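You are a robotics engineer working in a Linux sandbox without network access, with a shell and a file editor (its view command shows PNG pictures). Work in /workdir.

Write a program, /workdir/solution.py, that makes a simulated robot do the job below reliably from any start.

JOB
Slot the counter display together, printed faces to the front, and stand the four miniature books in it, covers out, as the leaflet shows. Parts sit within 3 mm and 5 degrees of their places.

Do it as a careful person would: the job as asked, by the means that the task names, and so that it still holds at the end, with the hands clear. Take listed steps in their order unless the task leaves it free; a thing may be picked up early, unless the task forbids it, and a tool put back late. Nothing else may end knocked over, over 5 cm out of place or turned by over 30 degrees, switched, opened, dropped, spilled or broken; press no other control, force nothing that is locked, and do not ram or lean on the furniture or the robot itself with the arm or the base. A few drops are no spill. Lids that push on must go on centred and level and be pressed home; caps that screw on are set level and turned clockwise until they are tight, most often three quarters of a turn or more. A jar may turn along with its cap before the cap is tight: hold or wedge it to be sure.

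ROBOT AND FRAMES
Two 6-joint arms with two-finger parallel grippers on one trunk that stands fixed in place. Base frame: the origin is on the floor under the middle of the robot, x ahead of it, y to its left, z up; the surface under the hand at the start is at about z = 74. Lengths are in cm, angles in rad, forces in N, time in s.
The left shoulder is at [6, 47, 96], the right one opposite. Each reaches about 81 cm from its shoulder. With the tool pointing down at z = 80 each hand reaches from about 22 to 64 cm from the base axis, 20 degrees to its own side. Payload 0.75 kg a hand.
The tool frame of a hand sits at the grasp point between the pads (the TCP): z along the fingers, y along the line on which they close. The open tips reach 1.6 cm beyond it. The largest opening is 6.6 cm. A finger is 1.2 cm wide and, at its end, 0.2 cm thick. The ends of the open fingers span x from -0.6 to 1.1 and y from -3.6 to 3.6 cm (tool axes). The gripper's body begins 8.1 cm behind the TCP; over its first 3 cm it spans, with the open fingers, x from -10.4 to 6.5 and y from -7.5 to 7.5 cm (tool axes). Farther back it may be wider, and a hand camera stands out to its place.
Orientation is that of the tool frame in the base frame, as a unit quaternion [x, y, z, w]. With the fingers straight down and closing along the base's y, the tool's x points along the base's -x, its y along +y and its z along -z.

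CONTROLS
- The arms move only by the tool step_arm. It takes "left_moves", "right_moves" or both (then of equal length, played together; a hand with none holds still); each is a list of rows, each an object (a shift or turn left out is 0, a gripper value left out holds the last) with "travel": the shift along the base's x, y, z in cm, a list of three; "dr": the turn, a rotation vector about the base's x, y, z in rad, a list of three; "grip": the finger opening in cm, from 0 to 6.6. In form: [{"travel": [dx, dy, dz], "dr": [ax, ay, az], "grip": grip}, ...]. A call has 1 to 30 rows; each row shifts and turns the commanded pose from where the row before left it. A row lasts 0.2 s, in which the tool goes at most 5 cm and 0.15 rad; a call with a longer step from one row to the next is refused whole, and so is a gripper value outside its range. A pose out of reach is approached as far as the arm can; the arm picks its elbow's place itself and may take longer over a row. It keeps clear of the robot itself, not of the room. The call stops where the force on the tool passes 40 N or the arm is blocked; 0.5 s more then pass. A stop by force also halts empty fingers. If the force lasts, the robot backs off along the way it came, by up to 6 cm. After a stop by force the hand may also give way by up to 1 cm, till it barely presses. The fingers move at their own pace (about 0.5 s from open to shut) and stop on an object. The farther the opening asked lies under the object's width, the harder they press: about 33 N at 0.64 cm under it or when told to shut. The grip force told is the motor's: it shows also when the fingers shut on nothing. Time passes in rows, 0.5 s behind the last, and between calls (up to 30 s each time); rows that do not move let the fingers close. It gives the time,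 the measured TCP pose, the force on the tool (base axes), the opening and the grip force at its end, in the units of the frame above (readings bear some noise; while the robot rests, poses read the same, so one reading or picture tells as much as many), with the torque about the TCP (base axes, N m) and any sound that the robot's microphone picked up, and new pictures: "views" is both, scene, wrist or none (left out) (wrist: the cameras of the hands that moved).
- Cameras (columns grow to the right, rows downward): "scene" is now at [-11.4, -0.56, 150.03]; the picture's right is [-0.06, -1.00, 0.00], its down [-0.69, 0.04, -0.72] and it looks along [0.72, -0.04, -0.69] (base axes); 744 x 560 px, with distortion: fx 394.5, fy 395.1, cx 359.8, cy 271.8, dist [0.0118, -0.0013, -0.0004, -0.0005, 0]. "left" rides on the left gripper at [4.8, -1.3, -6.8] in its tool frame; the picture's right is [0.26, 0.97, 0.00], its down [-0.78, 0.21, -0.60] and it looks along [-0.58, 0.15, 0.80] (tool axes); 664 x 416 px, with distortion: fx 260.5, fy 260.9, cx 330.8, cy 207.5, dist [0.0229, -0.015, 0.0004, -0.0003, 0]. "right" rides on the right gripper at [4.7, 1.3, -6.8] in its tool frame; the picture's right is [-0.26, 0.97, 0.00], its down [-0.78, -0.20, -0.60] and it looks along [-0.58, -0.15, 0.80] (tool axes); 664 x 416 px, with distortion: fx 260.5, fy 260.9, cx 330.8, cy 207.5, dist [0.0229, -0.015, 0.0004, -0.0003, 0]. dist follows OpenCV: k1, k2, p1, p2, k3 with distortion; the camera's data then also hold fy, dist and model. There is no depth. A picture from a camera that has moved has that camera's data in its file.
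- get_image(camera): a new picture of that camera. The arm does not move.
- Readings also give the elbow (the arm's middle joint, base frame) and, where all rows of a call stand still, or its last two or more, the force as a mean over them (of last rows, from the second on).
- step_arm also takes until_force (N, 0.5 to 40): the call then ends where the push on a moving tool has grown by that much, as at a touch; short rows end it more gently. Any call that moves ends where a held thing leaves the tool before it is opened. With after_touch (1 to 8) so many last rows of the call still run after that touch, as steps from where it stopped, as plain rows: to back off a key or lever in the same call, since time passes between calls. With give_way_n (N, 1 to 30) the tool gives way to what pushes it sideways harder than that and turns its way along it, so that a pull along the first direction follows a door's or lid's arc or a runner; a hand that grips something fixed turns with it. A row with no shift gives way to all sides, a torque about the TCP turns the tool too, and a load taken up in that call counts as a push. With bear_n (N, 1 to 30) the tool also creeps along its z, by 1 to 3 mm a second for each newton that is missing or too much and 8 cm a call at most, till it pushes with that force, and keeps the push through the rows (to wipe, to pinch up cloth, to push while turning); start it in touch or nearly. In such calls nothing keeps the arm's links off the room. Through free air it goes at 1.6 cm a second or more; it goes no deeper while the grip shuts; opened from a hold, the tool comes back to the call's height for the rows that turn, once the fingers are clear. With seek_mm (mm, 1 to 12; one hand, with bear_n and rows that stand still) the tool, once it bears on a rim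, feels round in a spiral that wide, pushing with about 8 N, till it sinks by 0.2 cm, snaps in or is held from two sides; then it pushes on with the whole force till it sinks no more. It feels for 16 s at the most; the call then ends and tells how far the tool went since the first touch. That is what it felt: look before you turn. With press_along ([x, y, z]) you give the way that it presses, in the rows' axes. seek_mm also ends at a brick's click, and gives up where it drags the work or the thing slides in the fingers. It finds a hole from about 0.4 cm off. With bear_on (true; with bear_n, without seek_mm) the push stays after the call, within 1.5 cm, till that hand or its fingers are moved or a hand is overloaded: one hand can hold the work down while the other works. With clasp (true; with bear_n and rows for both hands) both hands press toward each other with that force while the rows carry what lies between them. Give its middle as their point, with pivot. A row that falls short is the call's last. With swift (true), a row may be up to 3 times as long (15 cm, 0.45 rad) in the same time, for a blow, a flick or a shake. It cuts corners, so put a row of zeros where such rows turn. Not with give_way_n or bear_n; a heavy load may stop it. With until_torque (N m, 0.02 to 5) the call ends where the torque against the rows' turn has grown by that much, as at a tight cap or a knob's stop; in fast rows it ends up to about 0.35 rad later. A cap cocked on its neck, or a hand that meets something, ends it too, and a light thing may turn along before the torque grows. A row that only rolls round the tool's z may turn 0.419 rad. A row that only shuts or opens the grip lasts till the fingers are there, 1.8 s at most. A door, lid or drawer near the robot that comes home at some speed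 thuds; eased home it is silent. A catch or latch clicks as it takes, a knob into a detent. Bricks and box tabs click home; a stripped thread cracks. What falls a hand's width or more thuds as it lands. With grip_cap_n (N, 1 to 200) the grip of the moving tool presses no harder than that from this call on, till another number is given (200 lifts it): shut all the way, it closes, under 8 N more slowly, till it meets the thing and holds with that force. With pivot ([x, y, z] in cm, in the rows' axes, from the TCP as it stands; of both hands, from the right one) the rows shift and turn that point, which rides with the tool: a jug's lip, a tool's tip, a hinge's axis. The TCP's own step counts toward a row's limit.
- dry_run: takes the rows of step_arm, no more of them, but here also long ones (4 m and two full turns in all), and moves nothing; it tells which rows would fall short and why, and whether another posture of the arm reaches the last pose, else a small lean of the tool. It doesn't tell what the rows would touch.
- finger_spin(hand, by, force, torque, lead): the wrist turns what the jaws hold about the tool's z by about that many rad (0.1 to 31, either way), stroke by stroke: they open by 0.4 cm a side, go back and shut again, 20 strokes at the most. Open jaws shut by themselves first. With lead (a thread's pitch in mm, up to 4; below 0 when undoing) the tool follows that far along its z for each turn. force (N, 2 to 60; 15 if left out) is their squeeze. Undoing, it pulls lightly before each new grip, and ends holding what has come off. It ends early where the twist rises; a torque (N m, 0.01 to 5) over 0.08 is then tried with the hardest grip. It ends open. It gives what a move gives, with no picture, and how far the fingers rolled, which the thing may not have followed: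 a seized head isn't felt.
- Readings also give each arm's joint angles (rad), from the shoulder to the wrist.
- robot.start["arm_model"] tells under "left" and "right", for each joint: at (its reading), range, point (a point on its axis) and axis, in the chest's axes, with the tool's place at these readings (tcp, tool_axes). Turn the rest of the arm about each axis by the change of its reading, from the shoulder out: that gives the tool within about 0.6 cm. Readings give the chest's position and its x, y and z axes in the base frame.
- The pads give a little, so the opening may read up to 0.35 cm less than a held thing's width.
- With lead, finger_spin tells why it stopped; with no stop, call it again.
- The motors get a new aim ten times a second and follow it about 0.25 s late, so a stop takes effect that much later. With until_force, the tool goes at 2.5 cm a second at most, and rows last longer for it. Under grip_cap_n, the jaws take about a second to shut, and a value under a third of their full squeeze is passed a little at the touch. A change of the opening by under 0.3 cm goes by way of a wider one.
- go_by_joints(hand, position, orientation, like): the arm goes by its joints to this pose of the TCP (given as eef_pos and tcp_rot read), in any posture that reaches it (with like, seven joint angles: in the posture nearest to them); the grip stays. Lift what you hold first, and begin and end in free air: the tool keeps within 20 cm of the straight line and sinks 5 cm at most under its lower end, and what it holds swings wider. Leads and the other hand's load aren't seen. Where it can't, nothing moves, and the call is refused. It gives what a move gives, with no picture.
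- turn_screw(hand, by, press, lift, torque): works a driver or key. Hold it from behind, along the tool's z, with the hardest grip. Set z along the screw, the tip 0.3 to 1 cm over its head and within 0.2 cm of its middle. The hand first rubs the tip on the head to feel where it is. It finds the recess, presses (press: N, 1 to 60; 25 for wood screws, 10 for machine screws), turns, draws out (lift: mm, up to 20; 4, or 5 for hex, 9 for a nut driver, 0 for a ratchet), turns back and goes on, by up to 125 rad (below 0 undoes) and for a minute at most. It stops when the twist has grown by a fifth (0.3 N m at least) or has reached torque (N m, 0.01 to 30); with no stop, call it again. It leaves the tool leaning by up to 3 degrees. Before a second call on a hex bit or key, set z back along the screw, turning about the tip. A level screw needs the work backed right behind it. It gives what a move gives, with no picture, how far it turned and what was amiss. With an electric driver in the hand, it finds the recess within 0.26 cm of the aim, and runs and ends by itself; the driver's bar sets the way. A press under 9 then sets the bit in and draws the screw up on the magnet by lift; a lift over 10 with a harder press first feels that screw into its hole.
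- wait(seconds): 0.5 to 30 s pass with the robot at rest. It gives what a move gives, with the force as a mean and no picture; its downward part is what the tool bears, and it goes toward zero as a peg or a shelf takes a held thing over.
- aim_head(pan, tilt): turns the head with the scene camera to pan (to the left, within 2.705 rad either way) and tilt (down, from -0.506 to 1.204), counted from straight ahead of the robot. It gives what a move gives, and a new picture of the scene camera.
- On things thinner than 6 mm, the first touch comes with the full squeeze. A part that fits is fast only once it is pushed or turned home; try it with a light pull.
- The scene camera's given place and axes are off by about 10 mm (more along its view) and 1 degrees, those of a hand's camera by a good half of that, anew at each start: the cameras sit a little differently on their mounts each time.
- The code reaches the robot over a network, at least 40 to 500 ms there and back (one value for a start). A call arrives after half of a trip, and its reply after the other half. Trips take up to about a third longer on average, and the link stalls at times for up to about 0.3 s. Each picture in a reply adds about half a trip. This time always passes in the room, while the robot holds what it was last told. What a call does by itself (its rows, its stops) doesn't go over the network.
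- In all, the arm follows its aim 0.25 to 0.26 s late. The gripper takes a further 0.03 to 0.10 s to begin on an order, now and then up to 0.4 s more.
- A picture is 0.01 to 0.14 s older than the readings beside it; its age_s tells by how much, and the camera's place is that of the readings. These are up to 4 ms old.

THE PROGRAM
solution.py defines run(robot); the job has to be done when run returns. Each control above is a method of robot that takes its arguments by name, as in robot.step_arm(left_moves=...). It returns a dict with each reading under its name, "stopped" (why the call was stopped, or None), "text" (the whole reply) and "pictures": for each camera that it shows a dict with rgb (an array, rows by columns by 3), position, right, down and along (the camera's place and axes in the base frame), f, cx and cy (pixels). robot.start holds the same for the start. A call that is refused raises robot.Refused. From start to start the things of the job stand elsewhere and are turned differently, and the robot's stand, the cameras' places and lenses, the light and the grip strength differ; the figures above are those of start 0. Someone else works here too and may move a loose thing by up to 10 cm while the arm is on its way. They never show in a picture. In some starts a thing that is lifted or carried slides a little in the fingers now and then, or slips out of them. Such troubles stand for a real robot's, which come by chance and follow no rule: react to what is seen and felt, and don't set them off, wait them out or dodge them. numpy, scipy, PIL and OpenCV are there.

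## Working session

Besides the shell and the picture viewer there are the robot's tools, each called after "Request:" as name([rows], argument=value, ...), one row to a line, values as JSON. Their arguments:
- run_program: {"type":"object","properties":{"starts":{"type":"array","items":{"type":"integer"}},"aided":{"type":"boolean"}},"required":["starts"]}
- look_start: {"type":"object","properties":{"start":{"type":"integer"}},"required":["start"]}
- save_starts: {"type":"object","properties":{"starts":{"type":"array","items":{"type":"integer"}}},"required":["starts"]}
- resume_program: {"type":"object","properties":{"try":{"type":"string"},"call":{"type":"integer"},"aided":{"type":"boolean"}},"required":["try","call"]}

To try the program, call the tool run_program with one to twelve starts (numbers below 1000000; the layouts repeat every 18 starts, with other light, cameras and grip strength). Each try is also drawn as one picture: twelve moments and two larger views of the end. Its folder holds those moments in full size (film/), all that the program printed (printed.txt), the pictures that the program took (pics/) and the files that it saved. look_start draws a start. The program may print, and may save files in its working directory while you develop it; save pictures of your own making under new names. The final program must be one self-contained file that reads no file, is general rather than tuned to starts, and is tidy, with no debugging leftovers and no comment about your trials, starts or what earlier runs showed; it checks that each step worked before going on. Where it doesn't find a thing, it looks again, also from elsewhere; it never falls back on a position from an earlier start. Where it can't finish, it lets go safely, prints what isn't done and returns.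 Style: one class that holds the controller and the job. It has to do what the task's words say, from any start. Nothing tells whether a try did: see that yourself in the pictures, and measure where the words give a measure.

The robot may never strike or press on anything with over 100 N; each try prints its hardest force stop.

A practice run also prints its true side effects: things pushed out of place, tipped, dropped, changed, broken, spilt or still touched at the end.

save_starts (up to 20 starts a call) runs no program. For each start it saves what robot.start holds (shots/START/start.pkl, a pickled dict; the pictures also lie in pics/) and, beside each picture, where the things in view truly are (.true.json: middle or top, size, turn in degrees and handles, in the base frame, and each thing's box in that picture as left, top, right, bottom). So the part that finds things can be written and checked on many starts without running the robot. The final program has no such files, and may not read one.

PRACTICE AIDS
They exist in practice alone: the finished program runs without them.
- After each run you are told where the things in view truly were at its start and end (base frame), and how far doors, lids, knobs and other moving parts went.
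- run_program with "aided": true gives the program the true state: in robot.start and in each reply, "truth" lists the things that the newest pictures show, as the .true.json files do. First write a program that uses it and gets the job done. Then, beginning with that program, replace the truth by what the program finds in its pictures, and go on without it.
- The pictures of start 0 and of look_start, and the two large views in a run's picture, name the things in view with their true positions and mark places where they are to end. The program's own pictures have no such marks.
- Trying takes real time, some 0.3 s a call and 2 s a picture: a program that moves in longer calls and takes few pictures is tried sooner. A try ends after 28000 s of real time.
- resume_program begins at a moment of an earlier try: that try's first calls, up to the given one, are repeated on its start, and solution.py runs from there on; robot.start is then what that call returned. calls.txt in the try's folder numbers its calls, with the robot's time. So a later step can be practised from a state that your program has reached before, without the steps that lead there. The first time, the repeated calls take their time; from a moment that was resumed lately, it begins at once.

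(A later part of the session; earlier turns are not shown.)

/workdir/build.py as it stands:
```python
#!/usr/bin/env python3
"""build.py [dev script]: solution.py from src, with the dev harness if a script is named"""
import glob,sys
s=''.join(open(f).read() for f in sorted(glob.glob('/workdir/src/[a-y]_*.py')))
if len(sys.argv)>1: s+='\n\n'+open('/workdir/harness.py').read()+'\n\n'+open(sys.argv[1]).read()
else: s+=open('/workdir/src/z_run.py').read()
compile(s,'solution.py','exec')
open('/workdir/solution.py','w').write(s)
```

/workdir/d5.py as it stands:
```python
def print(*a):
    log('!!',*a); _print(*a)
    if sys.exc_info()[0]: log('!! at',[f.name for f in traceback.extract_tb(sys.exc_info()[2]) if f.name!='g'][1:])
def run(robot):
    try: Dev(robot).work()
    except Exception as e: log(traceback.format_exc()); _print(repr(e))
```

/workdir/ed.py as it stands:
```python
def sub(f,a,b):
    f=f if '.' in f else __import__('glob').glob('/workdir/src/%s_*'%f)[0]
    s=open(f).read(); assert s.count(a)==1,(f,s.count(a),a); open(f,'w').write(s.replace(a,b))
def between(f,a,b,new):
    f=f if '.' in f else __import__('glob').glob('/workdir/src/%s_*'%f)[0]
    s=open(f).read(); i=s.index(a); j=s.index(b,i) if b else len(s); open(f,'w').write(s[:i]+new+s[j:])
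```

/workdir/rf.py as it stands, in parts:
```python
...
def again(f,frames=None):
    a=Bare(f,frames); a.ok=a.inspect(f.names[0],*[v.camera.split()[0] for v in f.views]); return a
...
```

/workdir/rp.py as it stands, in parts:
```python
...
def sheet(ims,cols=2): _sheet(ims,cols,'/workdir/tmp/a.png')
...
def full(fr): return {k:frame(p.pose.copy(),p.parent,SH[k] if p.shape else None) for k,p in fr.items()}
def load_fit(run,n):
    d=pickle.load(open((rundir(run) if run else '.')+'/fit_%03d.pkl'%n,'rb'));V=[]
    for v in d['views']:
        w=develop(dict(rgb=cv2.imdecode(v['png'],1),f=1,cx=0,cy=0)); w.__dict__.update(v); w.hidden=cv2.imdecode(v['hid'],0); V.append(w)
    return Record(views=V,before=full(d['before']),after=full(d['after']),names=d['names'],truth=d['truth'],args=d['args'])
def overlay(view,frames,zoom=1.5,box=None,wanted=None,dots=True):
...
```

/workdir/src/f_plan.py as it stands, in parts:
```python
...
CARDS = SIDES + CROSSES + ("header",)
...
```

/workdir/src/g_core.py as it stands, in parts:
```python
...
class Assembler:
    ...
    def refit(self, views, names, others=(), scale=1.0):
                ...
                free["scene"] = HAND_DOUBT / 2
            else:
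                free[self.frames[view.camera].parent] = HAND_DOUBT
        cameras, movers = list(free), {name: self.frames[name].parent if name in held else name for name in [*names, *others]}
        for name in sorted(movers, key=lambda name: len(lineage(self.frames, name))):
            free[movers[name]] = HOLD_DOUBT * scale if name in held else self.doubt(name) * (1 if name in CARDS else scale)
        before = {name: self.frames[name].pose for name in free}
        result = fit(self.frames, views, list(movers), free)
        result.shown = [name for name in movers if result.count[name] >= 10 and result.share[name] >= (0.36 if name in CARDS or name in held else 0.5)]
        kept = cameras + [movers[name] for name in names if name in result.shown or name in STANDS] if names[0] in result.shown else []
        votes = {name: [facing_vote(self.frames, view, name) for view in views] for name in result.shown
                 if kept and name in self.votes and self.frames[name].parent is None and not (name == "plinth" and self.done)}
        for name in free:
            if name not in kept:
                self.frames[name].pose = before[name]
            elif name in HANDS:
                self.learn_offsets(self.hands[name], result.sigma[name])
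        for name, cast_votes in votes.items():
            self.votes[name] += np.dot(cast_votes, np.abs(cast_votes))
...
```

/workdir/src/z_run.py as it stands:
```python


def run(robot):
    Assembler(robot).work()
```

View /workdir/tmp/a.png

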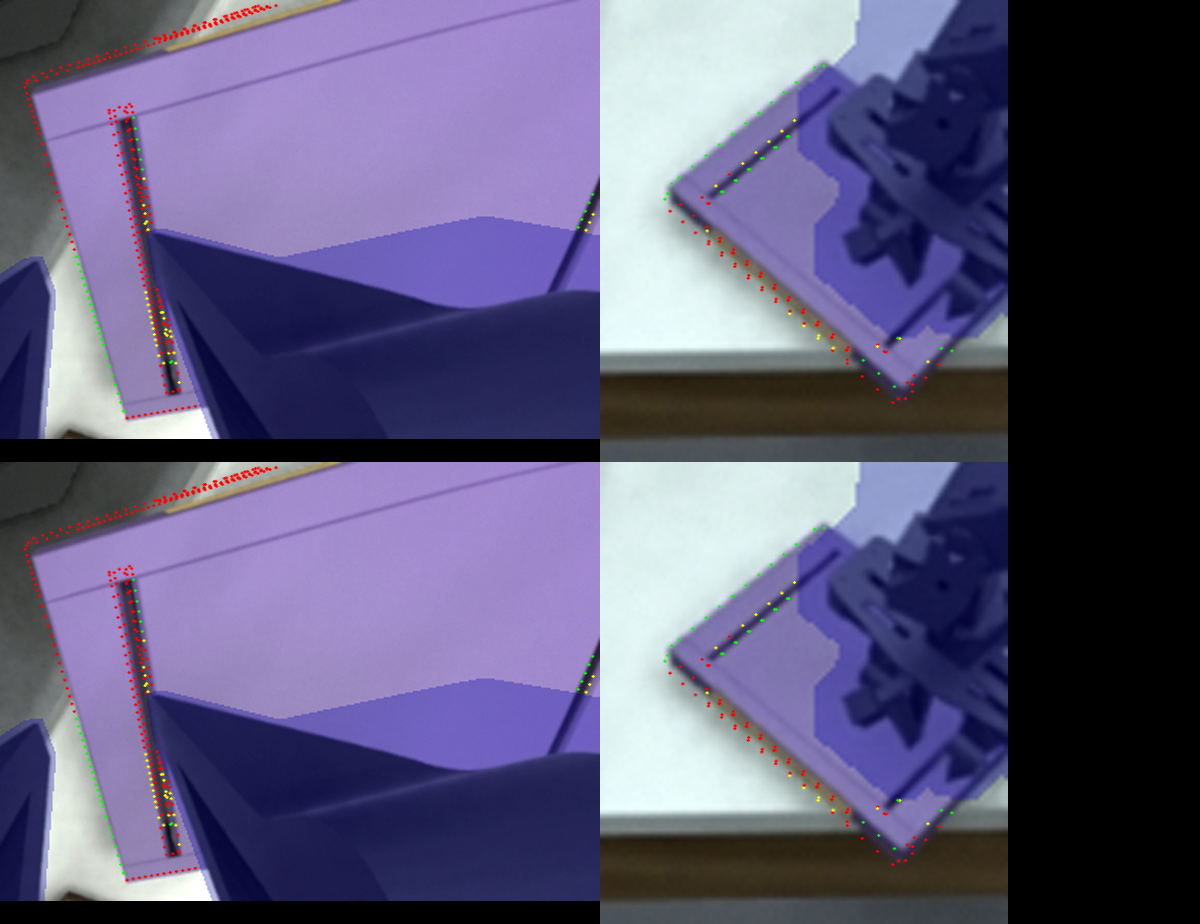

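```bash
cd /workdir && python3 - <<'E'
from ed import *
sub('g','''        result.shown = [name for name in movers if result.count[name] >= 10 and result.share[name] >= (0.36 if name in CARDS or name in held else 0.5)]
''','''        result.shown = [name for name in movers if result.count[name] >= 10
                        and result.share[name] >= (0.36 if name in [*CARDS, *held] else 0.4 if name == "plinth" else 0.5)]
''')
E
./build.py d5.py
```

```text
(no output)
```

Request:
run_program(starts=[6,4], aided=true)

```text
start 6: the program ran to its end; ended at 911 s after 448 calls; force stops 0; side effects: none; picture: runs/020_start6/film.png
truly, at the start (base frame, cm): display plinth middle [53.1, -3.4, 75.0], turned -61.0 degrees; side panel middle [51.6, 26.9, 82.5], turned -95.0 degrees; side panel middle [50.9, 19.9, 82.5], turned -95.0 degrees; front lip middle [35.3, -32.1, 76.6], turned -89.0 degrees; middle panel middle [55.1, -31.7, 79.2], turned -89.0 degrees; back panel middle [60.9, -31.6, 83.3], turned -89.0 degrees; card step middle [30.3, -41.4, 77.0], turned 89.0 degrees; header sign middle [48.8, -31.8, 78.8], turned -89.0 degrees; red miniature book middle [40.4, 20.1, 78.9], turned 175.0 degrees; green miniature book middle [34.8, 30.1, 78.9], turned 175.0 degrees; yellow miniature book middle [41.3, 29.4, 78.9], turned 175.0 degrees; blue miniature book middle [35.1, 18.7, 78.9], turned -180.0 degrees; cross panel holder middle [48.3, -31.8, 75.0], turned -89.0 degrees; side panel holder middle [45.3, 24.3, 75.1], turned -95.0 degrees
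truly, at the end (base frame, cm): display plinth middle [36.3, -5.9, 75.0], turned -135.0 degrees; side panel middle [30.9, -11.2, 82.3], turned -135.0 degrees; side panel middle [41.6, -0.6, 82.3], turned -135.0 degrees; front lip middle [33.0, -2.6, 77.8], turned -135.0 degrees; middle panel middle [35.7, -5.3, 80.4], turned -135.0 degrees; back panel middle [38.9, -8.6, 84.5], turned -135.0 degrees; card step middle [37.3, -7.1, 79.0], turned -136.0 degrees; header sign middle [39.0, -8.6, 95.0], turned -135.0 degrees; red miniature book middle [39.7, -4.5, 86.1], turned 134.0 degrees; green miniature book middle [34.7, -9.6, 86.1], turned 136.0 degrees; yellow miniature book middle [36.9, -1.5, 80.1], turned 135.0 degrees; blue miniature book middle [31.8, -6.6, 80.1], turned 135.0 degrees; cross panel holder middle [48.3, -31.8, 75.0], turned -89.0 degrees; side panel holder middle [45.3, 24.3, 75.1], turned -95.0 degrees
The display is assembled and the books are in it.

start 4: the program ran to its end; ended at 329 s after 141 calls; force stops 0; side effects: none; picture: runs/020_start4/film.png
truly, at the start (base frame, cm): display plinth middle [46.2, -12.7, 75.0], turned 173.0 degrees; side panel middle [59.8, 14.6, 82.5], turned -100.0 degrees; side panel middle [58.6, 7.7, 82.5], turned -100.0 degrees; front lip middle [41.2, -39.8, 76.6], turned -77.0 degrees; middle panel middle [60.5, -35.4, 79.2], turned -77.0 degrees; back panel middle [66.1, -34.2, 83.3], turned -77.0 degrees; card step middle [43.9, -31.2, 77.8], turned 99.0 degrees; header sign middle [54.3, -36.8, 78.8], turned -77.0 degrees; red miniature book middle [48.1, 8.6, 78.9], turned 170.0 degrees; green miniature book middle [43.3, 18.9, 78.9], turned 170.0 degrees; yellow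 miniature book middle [49.7, 17.9, 78.9], turned 170.0 degrees; blue miniature book middle [41.2, 7.1, 78.9], turned 158.0 degrees; side panel holder middle [53.4, 12.5, 75.1], turned -100.0 degrees; cross panel holder middle [53.8, -36.9, 75.0], turned -77.0 degrees
truly, at the end (base frame, cm): display plinth middle [36.4, -10.5, 75.0], turned -137.0 degrees; side panel middle [59.8, 14.6, 82.5], turned -100.0 degrees; side panel middle [58.6, 7.7, 82.5], turned -100.0 degrees; front lip middle [41.2, -39.8, 76.6], turned -77.0 degrees; middle panel middle [60.5, -35.4, 79.2], turned -77.0 degrees; back panel middle [66.1, -34.2, 83.3], turned -77.0 degrees; card step middle [43.9, -31.2, 77.8], turned 99.0 degrees; header sign middle [54.3, -36.8, 78.8], turned -77.0 degrees; red miniature book middle [48.1, 8.6, 78.9], turned 170.0 degrees; green miniature book middle [43.3, 18.9, 78.9], turned 170.0 degrees; yellow miniature book middle [49.7, 17.9, 78.9], turned 170.0 degrees; blue miniature book middle [41.2, 7.1, 78.9], turned 158.0 degrees; cross panel holder middle [53.8, -36.9, 75.0], turned -77.0 degrees; side panel holder middle [53.4, 12.5, 75.1], turned -100.0 degrees
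Trouble: the left side is not where it was
Trouble: the left side is not where it was
Trouble: the left side is not where it was
Trouble: the left side is not where it was
Trouble: the left side is not where it was
Trouble: the left side is not where it was
Trouble: the left side is not where it was
Trouble: the left side is not where it was
Trouble: the left side is not where it was
Trouble: the left side is not where it was
Trouble: the left side is not where it was
Trouble: the left side is not where it was
Not in place: left side, right side, step, back, middle, lip, header, red, green, yellow, blue
```

```bash
cd /workdir; for s in 6 4; do echo; W=150 ./lg2 020_start$s | grep -E "TAKE|FREE|!!|END|RECOVER|facing|PUT|DRAG|Error"; done
```

```text
[10 11s] DRAG [53.37 -3.76] -61 to [36. -6.]
[26 78s] TAKE left side cost .8 tilt 20
[54 123s] FREE fault .01 left side ends [.01 -.04 -.02] [.01 -.1 .02] lean -2.5 mid [-.01 .27 -.01] true [. .28 .] yaw 0 tilt 2 Fz -.5
[55 129s] TAKE right side cost 1.2 tilt 30
[85 185s] FREE fault .07 right side ends [.01 0 .09] [.01 -.01 .01] lean .1 mid [.06 -.01 .05] true [-.07 .08 .] yaw 0 tilt 0 Fz -1.3
[86 190s] TAKE step cost 1.0 tilt 0
[122 259s] FREE fault .14 step ends [.08 .12 -.04] [.08 -.09 -.04] lean -.0 mid [.08 .01 -.04] true [. -.09 .] yaw -1 tilt 0 Fz -2.1
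[123 263s] TAKE back cost 1.0 tilt 20
[165 346s] FREE fault .09 back ends [-.01 -.07 -.05] [-.01 -.15 .12] lean -.1 mid [-.11 -.1 .03] true [. -.12 .] yaw 0 tilt 0 Fz -1.4
[166 351s] TAKE middle cost .3 tilt 0
[204 418s] FREE fault .00 middle ends [.05 -.05 -.12] [.05 -.08 -.06] lean -.5 mid [.03 -.03 -.09] true [.07 -.12 .] yaw 0 tilt 0 Fz -2.1
[205 423s] TAKE lip cost 2.1 tilt 0
[238 495s] FREE fault .00 lip ends [-.07 -.14 -.07] [-.07 -.17 -.05] lean -.8 mid [-.07 -.13 -.06] true [. -.12 -.] yaw 0 tilt 0 Fz -1.6
[239 502s] TAKE header cost .3 tilt 0
[272 570s] FREE fault .09 header ends [-.09 -.01 -.07] [-.09 .03 -.06] lean .3 mid [-.09 -.01 -.07] true [. .02 .] yaw 0 tilt 0 Fz -1.9
[272 570s] facing red 1.12->1.12 [.25 -.18 -.] .3
[275 577s] facing green .31->0.53 [.41 -.17 .01] -1.2
[275 577s] facing yellow 2.25->2.25 [.33 -.13 .] -.6
[282 591s] facing blue .08->3.15 [.35 .03 -.] -.1
[283 597s] TAKE green cost .7 tilt 35
[317 662s] FREE fault .31 green ends [-.28 .05 .06] [-.28 .19 .06] lean .5 mid [-.28 .08 .06] true [-.21 .06 -.] yaw 1 tilt 0 Fz -1.3
[317 662s] facing red 4.38->4.38 [.25 -.18 -.] .3
[317 662s] facing green 3.17->3.17 [.15 -.04 .06] -.3
[317 662s] facing yellow 3.74->3.74 [.33 -.13 .] -.6
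[317 662s] facing blue 3.20->3.20 [.35 .03 -.] -.1
[318 668s] TAKE green cost 1.5 tilt 35
[350 721s] FREE fault .15 green ends [.11 .01 -.11] [.11 .11 -.07] lean .1 mid [.08 .05 -.09] true [.15 -.02 -.] yaw 1 tilt 0 Fz -1.2
[350 721s] facing red 4.38->4.38 [.25 -.18 -.] .3
[350 721s] facing yellow 3.74->3.74 [.33 -.13 .] -.6
[350 721s] facing blue 3.20->3.20 [.35 .03 -.] -.1
[351 726s] TAKE red cost 1.0 tilt 35
[382 780s] FREE fault .22 red ends [.17 -.11 -.05] [.17 -.17 -.03] lean -.1 mid [.15 -.13 -.04] true [.21 -.09 -.] yaw -1 tilt 0 Fz -.9
[382 780s] facing red 4.38->4.38 [.1 -.11 -.04] -.0
[382 780s] facing yellow 8.55->8.55 [.33 -.13 .] -.6
[382 780s] facing blue 3.20->3.20 [.35 .03 -.] -.1
[383 784s] TAKE blue cost 2.0 tilt 35
[413 835s] FREE fault .10 blue ends [.02 .04 -.08] [.02 .1 -.07] lean -.0 mid [.02 .07 -.07] true [.08 -.02 -.] yaw 0 tilt 0 Fz -.5
[413 835s] facing yellow 10.55->10.55 [.33 -.13 .] -.6
[414 841s] TAKE yellow cost 2.6 tilt 25
[445 898s] FREE fault .13 yellow ends [.06 .03 -.11] [.06 .1 -.1] lean -.3 mid [.05 .08 -.1] true [.06 -.02 -.] yaw 0 tilt 0 Fz -1.4
[448 910s] END left side fault .00 true [. 0 .] yaw 0 tilt 0
[448 910s] END right side fault .05 true [-.07 -.07 .] yaw 0 tilt 0
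[448 910s] END step fault .12 true [.14 .06 .] yaw -1 tilt 0
[448 910s] END back fault .03 true [.07 -.05 .] yaw 0 tilt 0
[448 910s] END middle fault .01 true [0 -.05 .] yaw 0 tilt 0
[448 910s] END lip fault .01 true [. -.12 -.] yaw 0 tilt 0
[448 910s] END header fault .11 true [. .02 .] yaw 0 tilt 0
[448 910s] END red fault .13 true [.21 -.09 -.] yaw -1 tilt 0
[448 910s] END green fault .09 true [.15 -.02 -.] yaw 1 tilt 0
[448 910s] END yellow fault .13 true [.06 -.02 -.] yaw 0 tilt 0
[448 910s] END blue fault .07 true [.08 -.02 -.] yaw 0 tilt 0
!! The display is assembled and the books are in it.

[10 12s] DRAG [46.5 -12.92] 173 to [36. -10.5]
[25 72s] TAKE left side cost 2.5 tilt 40
!! Trouble: the left side is not where it was
!! at ['assemble', 'fit_in', 'fit_in', 'fetch', 'take', 'take', 'reach', 'expect']
[28 76s] RECOVER
[35 94s] TAKE left side cost 2.6 tilt 40
!! Trouble: the left side is not where it was
!! at ['assemble', 'fit_in', 'fit_in', 'fetch', 'take', 'take', 'reach', 'expect']
[38 98s] RECOVER
[45 117s] TAKE left side cost 2.6 tilt 40
!! Trouble: the left side is not where it was
!! at ['assemble', 'fit_in', 'fit_in', 'fetch', 'take', 'take', 'reach', 'expect']
[48 121s] RECOVER
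[55 139s] TAKE left side cost 2.6 tilt 40
!! Trouble: the left side is not where it was
!! at ['assemble', 'fit_in', 'fit_in', 'fetch', 'take', 'take', 'reach', 'expect']
[58 143s] RECOVER
[65 162s] TAKE left side cost 2.5 tilt 40
!! Trouble: the left side is not where it was
!! at ['assemble', 'fit_in', 'fit_in', 'fetch', 'take', 'take', 'reach', 'expect']
[68 166s] RECOVER
[75 184s] TAKE left side cost 2.7 tilt 40
!! Trouble: the left side is not where it was
!! at ['assemble', 'fit_in', 'fit_in', 'fetch', 'take', 'take', 'reach', 'expect']
[78 188s] RECOVER
[85 205s] TAKE left side cost 2.6 tilt 40
!! Trouble: the left side is not where it was
!! at ['assemble', 'fit_in', 'fit_in', 'fetch', 'take', 'take', 'reach', 'expect']
[88 210s] RECOVER
[95 227s] TAKE left side cost 2.6 tilt 40
!! Trouble: the left side is not where it was
!! at ['assemble', 'fit_in', 'fit_in', 'fetch', 'take', 'take', 'reach', 'expect']
[98 231s] RECOVER
[105 249s] TAKE left side cost 2.6 tilt 40
!! Trouble: the left side is not where it was
!! at ['assemble', 'fit_in', 'fit_in', 'fetch', 'take', 'take', 'reach', 'expect']
[108 253s] RECOVER
[115 271s] TAKE left side cost 2.6 tilt 40
!! Trouble: the left side is not where it was
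!! at ['assemble', 'fit_in', 'fit_in', 'fetch', 'take', 'take', 'reach', 'expect']
[118 275s] RECOVER
[125 293s] TAKE left side cost 2.5 tilt 40
!! Trouble: the left side is not where it was
!! at ['assemble', 'fit_in', 'fit_in', 'fetch', 'take', 'take', 'reach', 'expect']
[128 297s] RECOVER
[135 316s] TAKE left side cost 2.6 tilt 40
!! Trouble: the left side is not where it was
!! at ['assemble', 'fit_in', 'fit_in', 'fetch', 'take', 'take', 'reach', 'expect']
!! Not in place: left side, right side, step, back, middle, lip, header, red, green, yellow, blue
```

View /workdir/runs/020_start6/film.png

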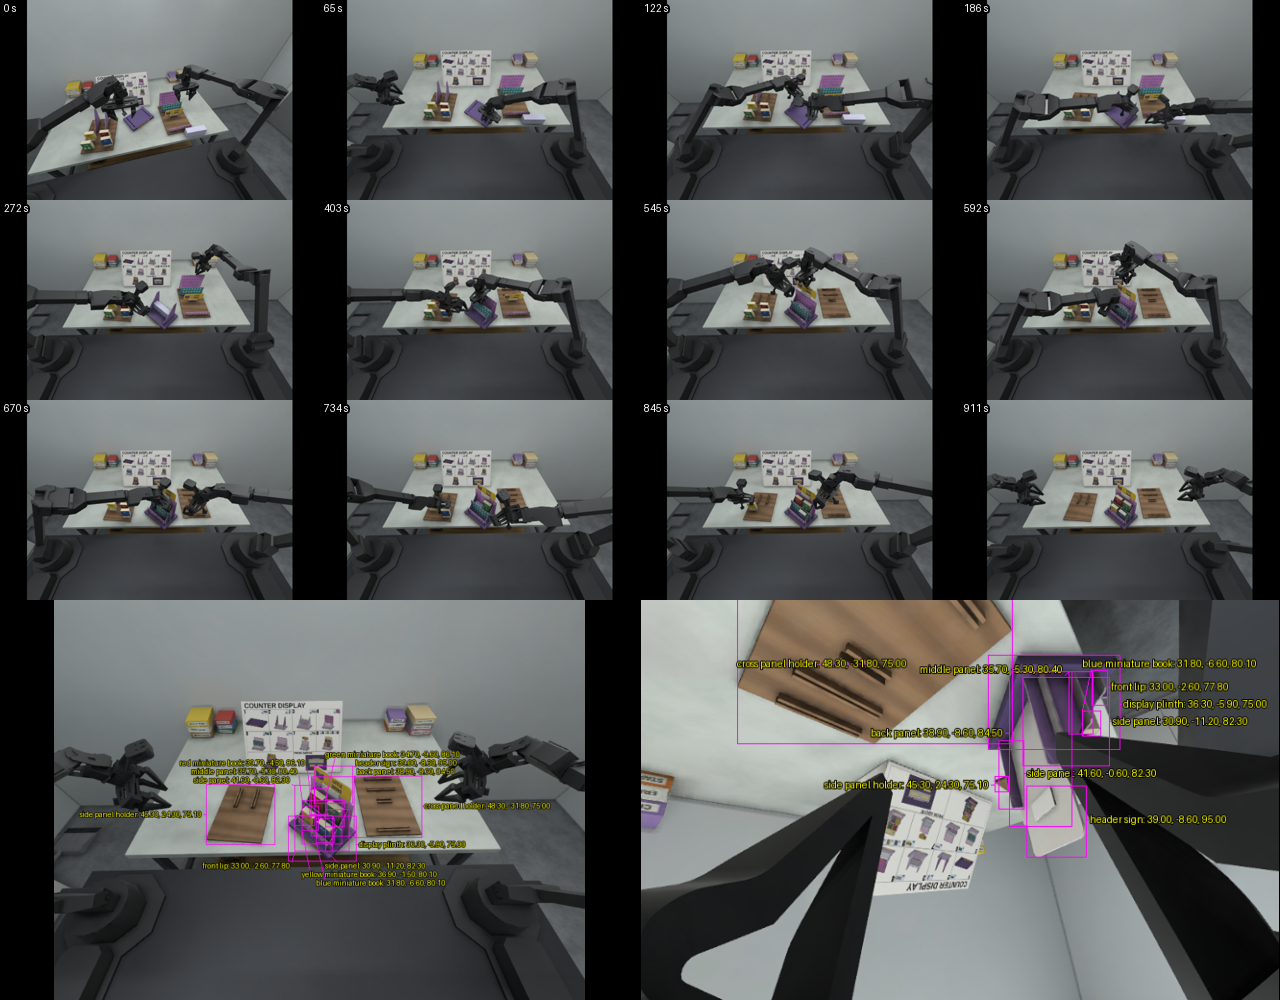

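```bash
cd /workdir && W=190 ./lg2 020_start4 | grep -E "fit#" | head -11; cat > rf2.py <<'E'
"""rf2.py RUN:N[z] ... as rf.py, but draws the fit even where it is rejected"""
__name__='y'
exec(open('/workdir/rf.py').read())
_fit=fit; LAST=[]
def fit(frames,*a,**k):
    r=_fit(frames,*a,**k); LAST.append(full(frames)); print('  ',{n:(r.count[n],round(r.share[n],2)) for n in r.count}); return r
ims=[]
for arg in sys.argv[1:]:
    run,n=arg.split(':'); f=load_fit(run,int(n.strip('zh'))); a=again(f); print(arg,a.ok)
    ims+=[overlay(v,LAST[-1],750,'auto',f.names[:1] if 'z' in n else None) for v in f.views if 'h' not in n or v.camera!='scene']
sheet(ims,2)
E
python3 rf2.py 020_start4:5
```

```text
[10 12s] fit#1 scene+left+right cross holder 226/0.64 moved [.05 -.02 0 .01 .01 .01] err [.46 -.36 -.] -.1 4.1s
[13 48s] fit#2 right+scene plinth 315/0.69 moved [.03 .14 0 0 0 .] err [.25 -.36 .01] .2 .7s
[16 52s] fit#3 right+scene plinth 220/0.75 moved [-.01 -.05 0 . 0 .12] err [.27 -.31 .01] .3 .8s
[24 66s] fit#4 right+scene plinth 346/0.63 moved [-.3 .6 0 0 0 -2.12] err [.24 -.22 .] -.1 .9s
[28 76s] fit#5 left+scene left side 136/0.32 moved [. 0 . 0 . .] err [.38 -.21 -.01] -.2 1.3s
[28 76s] fit#6 left+scene left side 137/0.31 moved [. 0 . 0 . .] err [.38 -.21 -.01] -.2 1.3s
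[34 88s] fit#7 scene+left+right cross holder 215/0.67 moved [-.07 .01 0 .01 0 -.14] err [.46 -.29 -.] -.2 3.0s
[38 98s] fit#8 left+scene left side 138/0.32 moved [. 0 . 0 . .] err [.36 -.17 -.01] -.2 1.3s
[38 98s] fit#9 left+scene left side 140/0.31 moved [. 0 . 0 . .] err [.36 -.17 -.01] -.2 1.3s
[44 110s] fit#10 scene+left+right cross holder 222/0.66 moved [. -.01 0 .01 0 -.] err [.44 -.29 -.] -.2 3.0s
[48 121s] fit#11 left+scene left side 138/0.32 moved [. 0 . 0 . .] err [.35 -.16 -.01] -.1 .8s
   {'left side': (136, 0.32), 'side holder': (148, 0.56), 'right side': (141, 0.6), 'cross holder': (40, 0.5), 'plinth': (154, 0.64), 'red': (20, 0.95), 'yellow': (20, 0.85), 'blue': (25, 0.84)}
   {'left side': (137, 0.31), 'side holder': (150, 0.59), 'right side': (142, 0.61), 'cross holder': (40, 0.49), 'plinth': (153, 0.63), 'red': (20, 0.95), 'yellow': (19, 0.84), 'blue': (25, 0.84)}
020_start4:5 False
```

View /workdir/tmp/a.png

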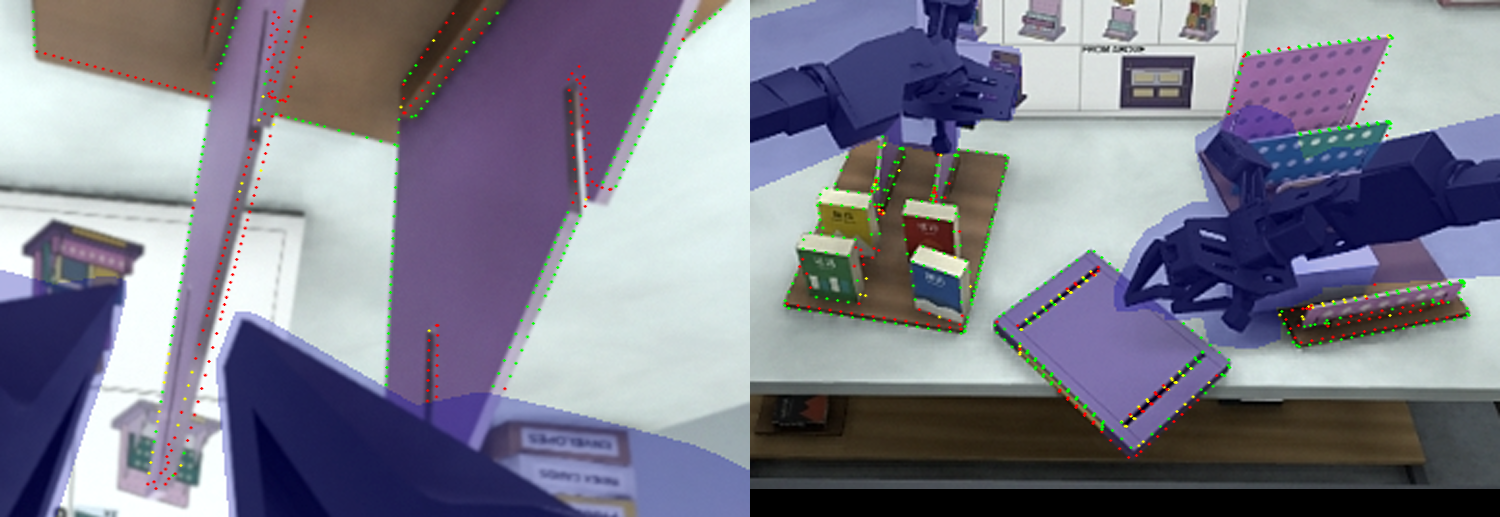

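```bash
cd /workdir && W=170 ./lg2 020_start6 "TAKE header" | grep -vE "facing|checkpoint|END" | sed -E 's/moved.*err/err/; s/^\[([0-9]+) [0-9]+s\]/\1/' | head -130 | grep -vE "stroke" | cut -c1-140
```

```text
239 TAKE header cost .3 tilt 0
243 fit#55 right+scene header 176/0.87 cross holder 471/0.37 err [.25 -.15 .01] .0 1.9s
246 fit#56 right+scene header 195/0.87 cross holder 503/0.34 err [.24 -.2 .01] .1 1.9s
248 THRUST r miss [-.03 -.2 .] rot [.3 .2 -.3]
249 gap right .0 -> .2
254 fit#57 left+right header 234/0.76 step 66/0.26 err [.24 -.13 -.1] -.8 1.8s
260 fit#58 left+right header 231/0.76 step 64/0.27 err [.22 -.05 -.05] -1.0 1.5s
260 LINED header ends [-.02 -.08 2.43] [-.02 -.18 2.48] lean .2 mid [-.03 -.14 2.45] true [.07 -.05 2.5] yaw 0 tilt 0 Fz .9
261 THRUST r miss [-.05 .03 -.15] rot [.4 0 .]
263 fit#59 left+right header 227/0.74 step 64/0.28 err [.26 -.11 -.04] -.5 1.6s
263 PUSHED to 1.40 header ends [-.08 .01 1.06] [-.08 .06 1.07] lean -.0 mid [-.08 .04 1.06] true [. .02 1.1] yaw 0 tilt 0 Fz 1.7
264 THRUST r miss [-.1 .06 .34] rot [.1 .2 .3]
265 wiggle .25 [-.17 .08 -.13] [-.17 .15 -.15]
267 fit#60 left+right header 221/0.76 lip 85/0.47 step 65/0.28 err [.27 -.11 -.06] -.6 1.4s
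267 PUSHED to -.10 header ends [-.13 .03 -.1] [-.13 0 -.01] lean -.1 mid [-.15 .02 -.06] true [-.07 .09 .] yaw 0 tilt 0 Fz 1.0
269 gap right 1.2 -> 1.2
272 fit#61 left+right header 238/0.75 lip 80/0.48 step 53/0.36 err [.26 -.11 -.06] -.5 2.0s
272 FREE fault .09 header ends [-.09 -.01 -.07] [-.09 .03 -.06] lean .3 mid [-.09 -.01 -.07] true [. .02 .] yaw 0 tilt 0 Fz -1.9
275 fit#62 left+scene green 62/0.93 err [.41 -.17 .01] -1.2 1.3s
278 fit#63 left+scene blue 67/0.86 err [.29 -.11 .] -.3 1.9s
282 fit#64 left+scene blue 72/0.83 err [.35 .03 -.] -.1 1.1s
283 TAKE green cost .7 tilt 35
286 fit#65 left+scene green 100/0.92 err [.44 -.11 .] -1.3 .9s
289 fit#66 left+scene green 102/0.95 err [.35 -.08 -.] -.9 1.2s
291 THRUST l miss [-.01 -.09 -.] rot [.3 0 -.]
292 gap left .0 -> 5.5
298 fit#67 left+right green 134/0.82 err [.16 -.04 -.04] -.7 1.9s
301 fit#68 left+right green 128/0.66 right side 138/0.39 err [.15 0 -.04] -.7 1.5s
301 LINED green ends [-.01 .03 3.25] [-.01 .04 3.26] lean -.1 mid [-.01 .04 3.26] true [.08 .06 3.3] yaw 0 tilt 0 Fz .8
302 THRUST l miss [-.13 .1 .1] rot [.2 -.1 .1]
304 fit#69 left+right green 124/0.62 right side 136/0.40 step 25/0.18 err [.22 -.06 -.04] -.8 1.8s
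304 PUSHED to 2.20 green ends [-.04 .03 2.24] [-.04 .03 2.28] lean -.1 mid [-.06 .04 2.26] true [.01 -.02 2.3] yaw 0 tilt 0 Fz 1.3
309 fit#70 left+right green 104/0.59 right side 131/0.43 err [.13 0 -.02] -1.2 1.7s
309 LINED green ends [-.12 .08 .57] [-.12 .03 .6] lean -.1 mid [-.14 .06 .58] true [-.06 .06 .6] yaw 0 tilt 1 Fz .9
310 THRUST l miss [-.24 .05 -.03] rot [-.1 0 .1]
312 fit#71 left+right green 99/0.60 right side 134/0.45 err [.12 -.06 -.01] -1.7 1.7s
312 PUSHED to -.10 green ends [-.25 .13 -.01] [-.25 .14 -.01] lean .3 mid [-.25 .11 -.01] true [-.21 .06 -.] yaw 1 tilt 1 Fz 2.7
314 gap left 6.35 -> 6.32
317 fit#72 left+right green 114/0.78 step 25/0.22 err [.15 -.04 .06] -.3 1.9s
317 FREE fault .31 green ends [-.28 .05 .06] [-.28 .19 .06] lean .5 mid [-.28 .08 .06] true [-.21 .06 -.] yaw 1 tilt 0 Fz -1.3
318 TAKE green cost 1.5 tilt 35
321 fit#73 left+scene green 82/0.82 right side 77/0.50 err [.17 -.16 .04] .4 1.8s
324 fit#74 left+scene green 88/0.76 right side 71/0.44 step 25/0.21 err [.21 -.24 .01] .5 1.9s
327 THRUST l miss [.04 -.01 -.06] rot [-.5 -.2 .2]
328 gap left .0 -> 5.51
332 fit#75 left+right green 122/0.68 right side 141/0.38 err [.12 -.18 .] .2 2.2s
336 fit#76 left+right green 127/0.66 right side 142/0.39 err [.12 -.19 .] -.8 1.7s
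336 LINED green ends [.1 -.03 3.19] [.1 -.06 3.22] lean .1 mid [.08 -.05 3.21] true [.08 -.09 3.2] yaw 0 tilt 0 Fz -.3
337 THRUST l miss [-.12 .11 -.11] rot [. .2 .2]
339 fit#77 left+right green 121/0.61 right side 139/0.41 err [.1 -.2 -.04] -.7 .9s
339 PUSHED to 2.20 green ends [-.01 .1 2.16] [-.01 .07 2.17] lean -.2 mid [-.02 .1 2.17] true [-.06 .06 2.2] yaw 0 tilt 1 Fz .3
342 fit#78 left+right green 104/0.58 right side 136/0.41 step 26/0.20 err [.16 -.15 .05] -.9 1.5s
342 LINED green ends [.07 .14 .55] [.07 .1 .57] lean -.1 mid [.06 .12 .56] true [.08 .06 .5] yaw 0 tilt 1 Fz 1.2
343 THRUST l miss [.05 .08 .17] rot [.1 -.2 .1]
345 fit#79 left+right green 100/0.57 right side 136/0.41 err [.19 -.12 -.01] -1.6 1.5s
345 PUSHED to -.10 green ends [.14 .07 -.02] [.14 .05 .01] lean .0 mid [.12 .06 -.] true [.15 -.02 -.] yaw 1 tilt 1 Fz 3.2
347 gap left 6.35 -> 6.32
350 fit#80 left+right green 109/0.81 err [.19 -.15 -.09] -.5 1.6s
350 FREE fault .15 green ends [.11 .01 -.11] [.11 .11 -.07] lean .1 mid [.08 .05 -.09] true [.15 -.02 -.] yaw 1 tilt 0 Fz -1.2
351 TAKE red cost 1.0 tilt 35
354 fit#81 left+scene red 66/0.99 err [.31 -.09 -.01] -.8 1.1s
357 fit#82 left+scene red 65/0.93 err [.29 -.04 -.01] -.4 1.0s
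358 THRUST l miss [-.1 -.1 -.07] rot [.2 -.2 -.1]
359 gap left .0 -> 5.53
364 fit#83 left+right red 135/0.75 err [.14 -.2 -.14] -.4 1.6s
368 fit#84 left+right red 124/0.73 err [.09 -.15 -.06] .2 1.7s
368 LINED red ends [-.11 .11 3.27] [-.11 .17 3.22] lean .2 mid [-.07 .13 3.24] true [-.01 .13 3.3] yaw 0 tilt 1 Fz .4
369 THRUST l miss [.03 -.01 -.14] rot [-.2 -.2 -.]
371 fit#85 left+right red 121/0.66 err [.15 -.19 -.06] -.2 1.6s
371 PUSHED to 2.20 red ends [-.03 -.04 2.04] [-.03 -.02 2.04] lean -.2 mid [-.03 -.02 2.04] true [.06 -.09 2.1] yaw 0 tilt 0 Fz 1.4
374 fit#86 left+right red 103/0.55 err [.18 -.22 -.07] -.3 1.5s
374 LINED red ends [-.01 -.01 .44] [-.01 -.01 .43] lean -.4 mid [-.01 .02 .43] true [.06 -.09 .5] yaw 0 tilt 0 Fz .8
375 THRUST l miss [.1 .02 .11] rot [-.1 -.2 -.1]
377 fit#87 left+right red 100/0.62 err [.21 -.23 -.11] -.5 1.7s
377 PUSHED to -.10 red ends [.17 .03 -.03] [.17 .02 .01] lean -.0 mid [.14 .03 -.01] true [.21 -.09 .1] yaw 0 tilt 0 Fz .7
379 gap left 6.35 -> 6.31
382 fit#88 left+right red 112/0.73 err [.1 -.11 -.04] -.0 1.0s
382 FREE fault .22 red ends [.17 -.11 -.05] [.17 -.17 -.03] lean -.1 mid [.15 -.13 -.04] true [.21 -.09 -.] yaw -1 tilt 0 Fz -.9
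383 TAKE blue cost 2.0 tilt 35
386 fit#89 left+scene blue 91/0.81 err [.4 -.01 -.01] -.1 .8s
389 fit#90 left+scene blue 105/0.85 err [.35 -.09 -.] .5 .8s
390 THRUST l miss [-.06 -.03 -.09] rot [.1 0 -.2]
391 gap left .0 -> 5.5
395 fit#91 left+right blue 146/0.62 right side 131/0.37 err [.03 -.09 -.05] -.9 1.7s
398 fit#92 left+right blue 119/0.53 right side 143/0.38 err [.06 -.17 .03] -.9 1.8s
398 LINED blue ends [-.09 0 3.93] [-.09 -.05 3.95] lean .0 mid [-.1 -.02 3.94] true [-.06 -.16 3.9] yaw 0 tilt 0 Fz .1
399 THRUST l miss [-.04 .03 -.02] rot [-.2 .3 .2]
401 fit#93 left+right blue 118/0.53 right side 156/0.38 err [.03 -.16 -.02] -.6 1.7s
401 PUSHED to 3.00 blue ends [-.05 -.04 3.] [-.05 .04 2.96] lean -.0 mid [-.02 0 2.98] true [.01 -.09 3.] yaw 1 tilt 1 Fz .4
405 fit#94 left+right blue 89/0.66 right side 167/0.41 err [.01 -.21 -.04] -1.1 2.1s
405 LINED blue ends [.03 .2 .46] [.03 .15 .47] lean .2 mid [.02 .16 .47] true [.01 .05 .5] yaw 0 tilt 0 Fz .0
406 THRUST l miss [.11 .03 .06] rot [-.2 .1 .]
408 fit#95 left+right blue 82/0.69 right side 167/0.41 red 87/0.48 err [.08 -.21 -.01] -.9 2.2s
408 PUSHED to -.10 blue ends [.12 .09 -.] [.12 .06 -.] lean -.1 mid [.12 .08 -.] true [.15 -.09 -.] yaw 0 tilt 1 Fz 2.6
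410 gap left 6.35 -> 6.31
413 fit#96 left+right blue 95/0.72 right side 164/0.45 err [.04 -.1 -.08] .1 1.8s
413 FREE fault .10 blue ends [.02 .04 -.08] [.02 .1 -.07] lean -.0 mid [.02 .07 -.07] true [.08 -.02 -.] yaw 0 tilt 0 Fz -.5
414 TAKE yellow cost 2.6 tilt 25
417 fit#97 left+scene yellow 96/0.76 err [.23 -.11 -.] -.7 .7s
420 fit#98 left+scene yellow 112/0.71 err [.14 -.07 -.01] -.5 .8s
421 THRUST l miss [-.1 -.01 -.01] rot [-.1 -.3 -.4]
422 gap left .0 -> 5.5
427 fit#99 left+right yellow 139/0.65 plinth 188/0.45 err [.06 -.05 -.03] -.7 1.8s
```

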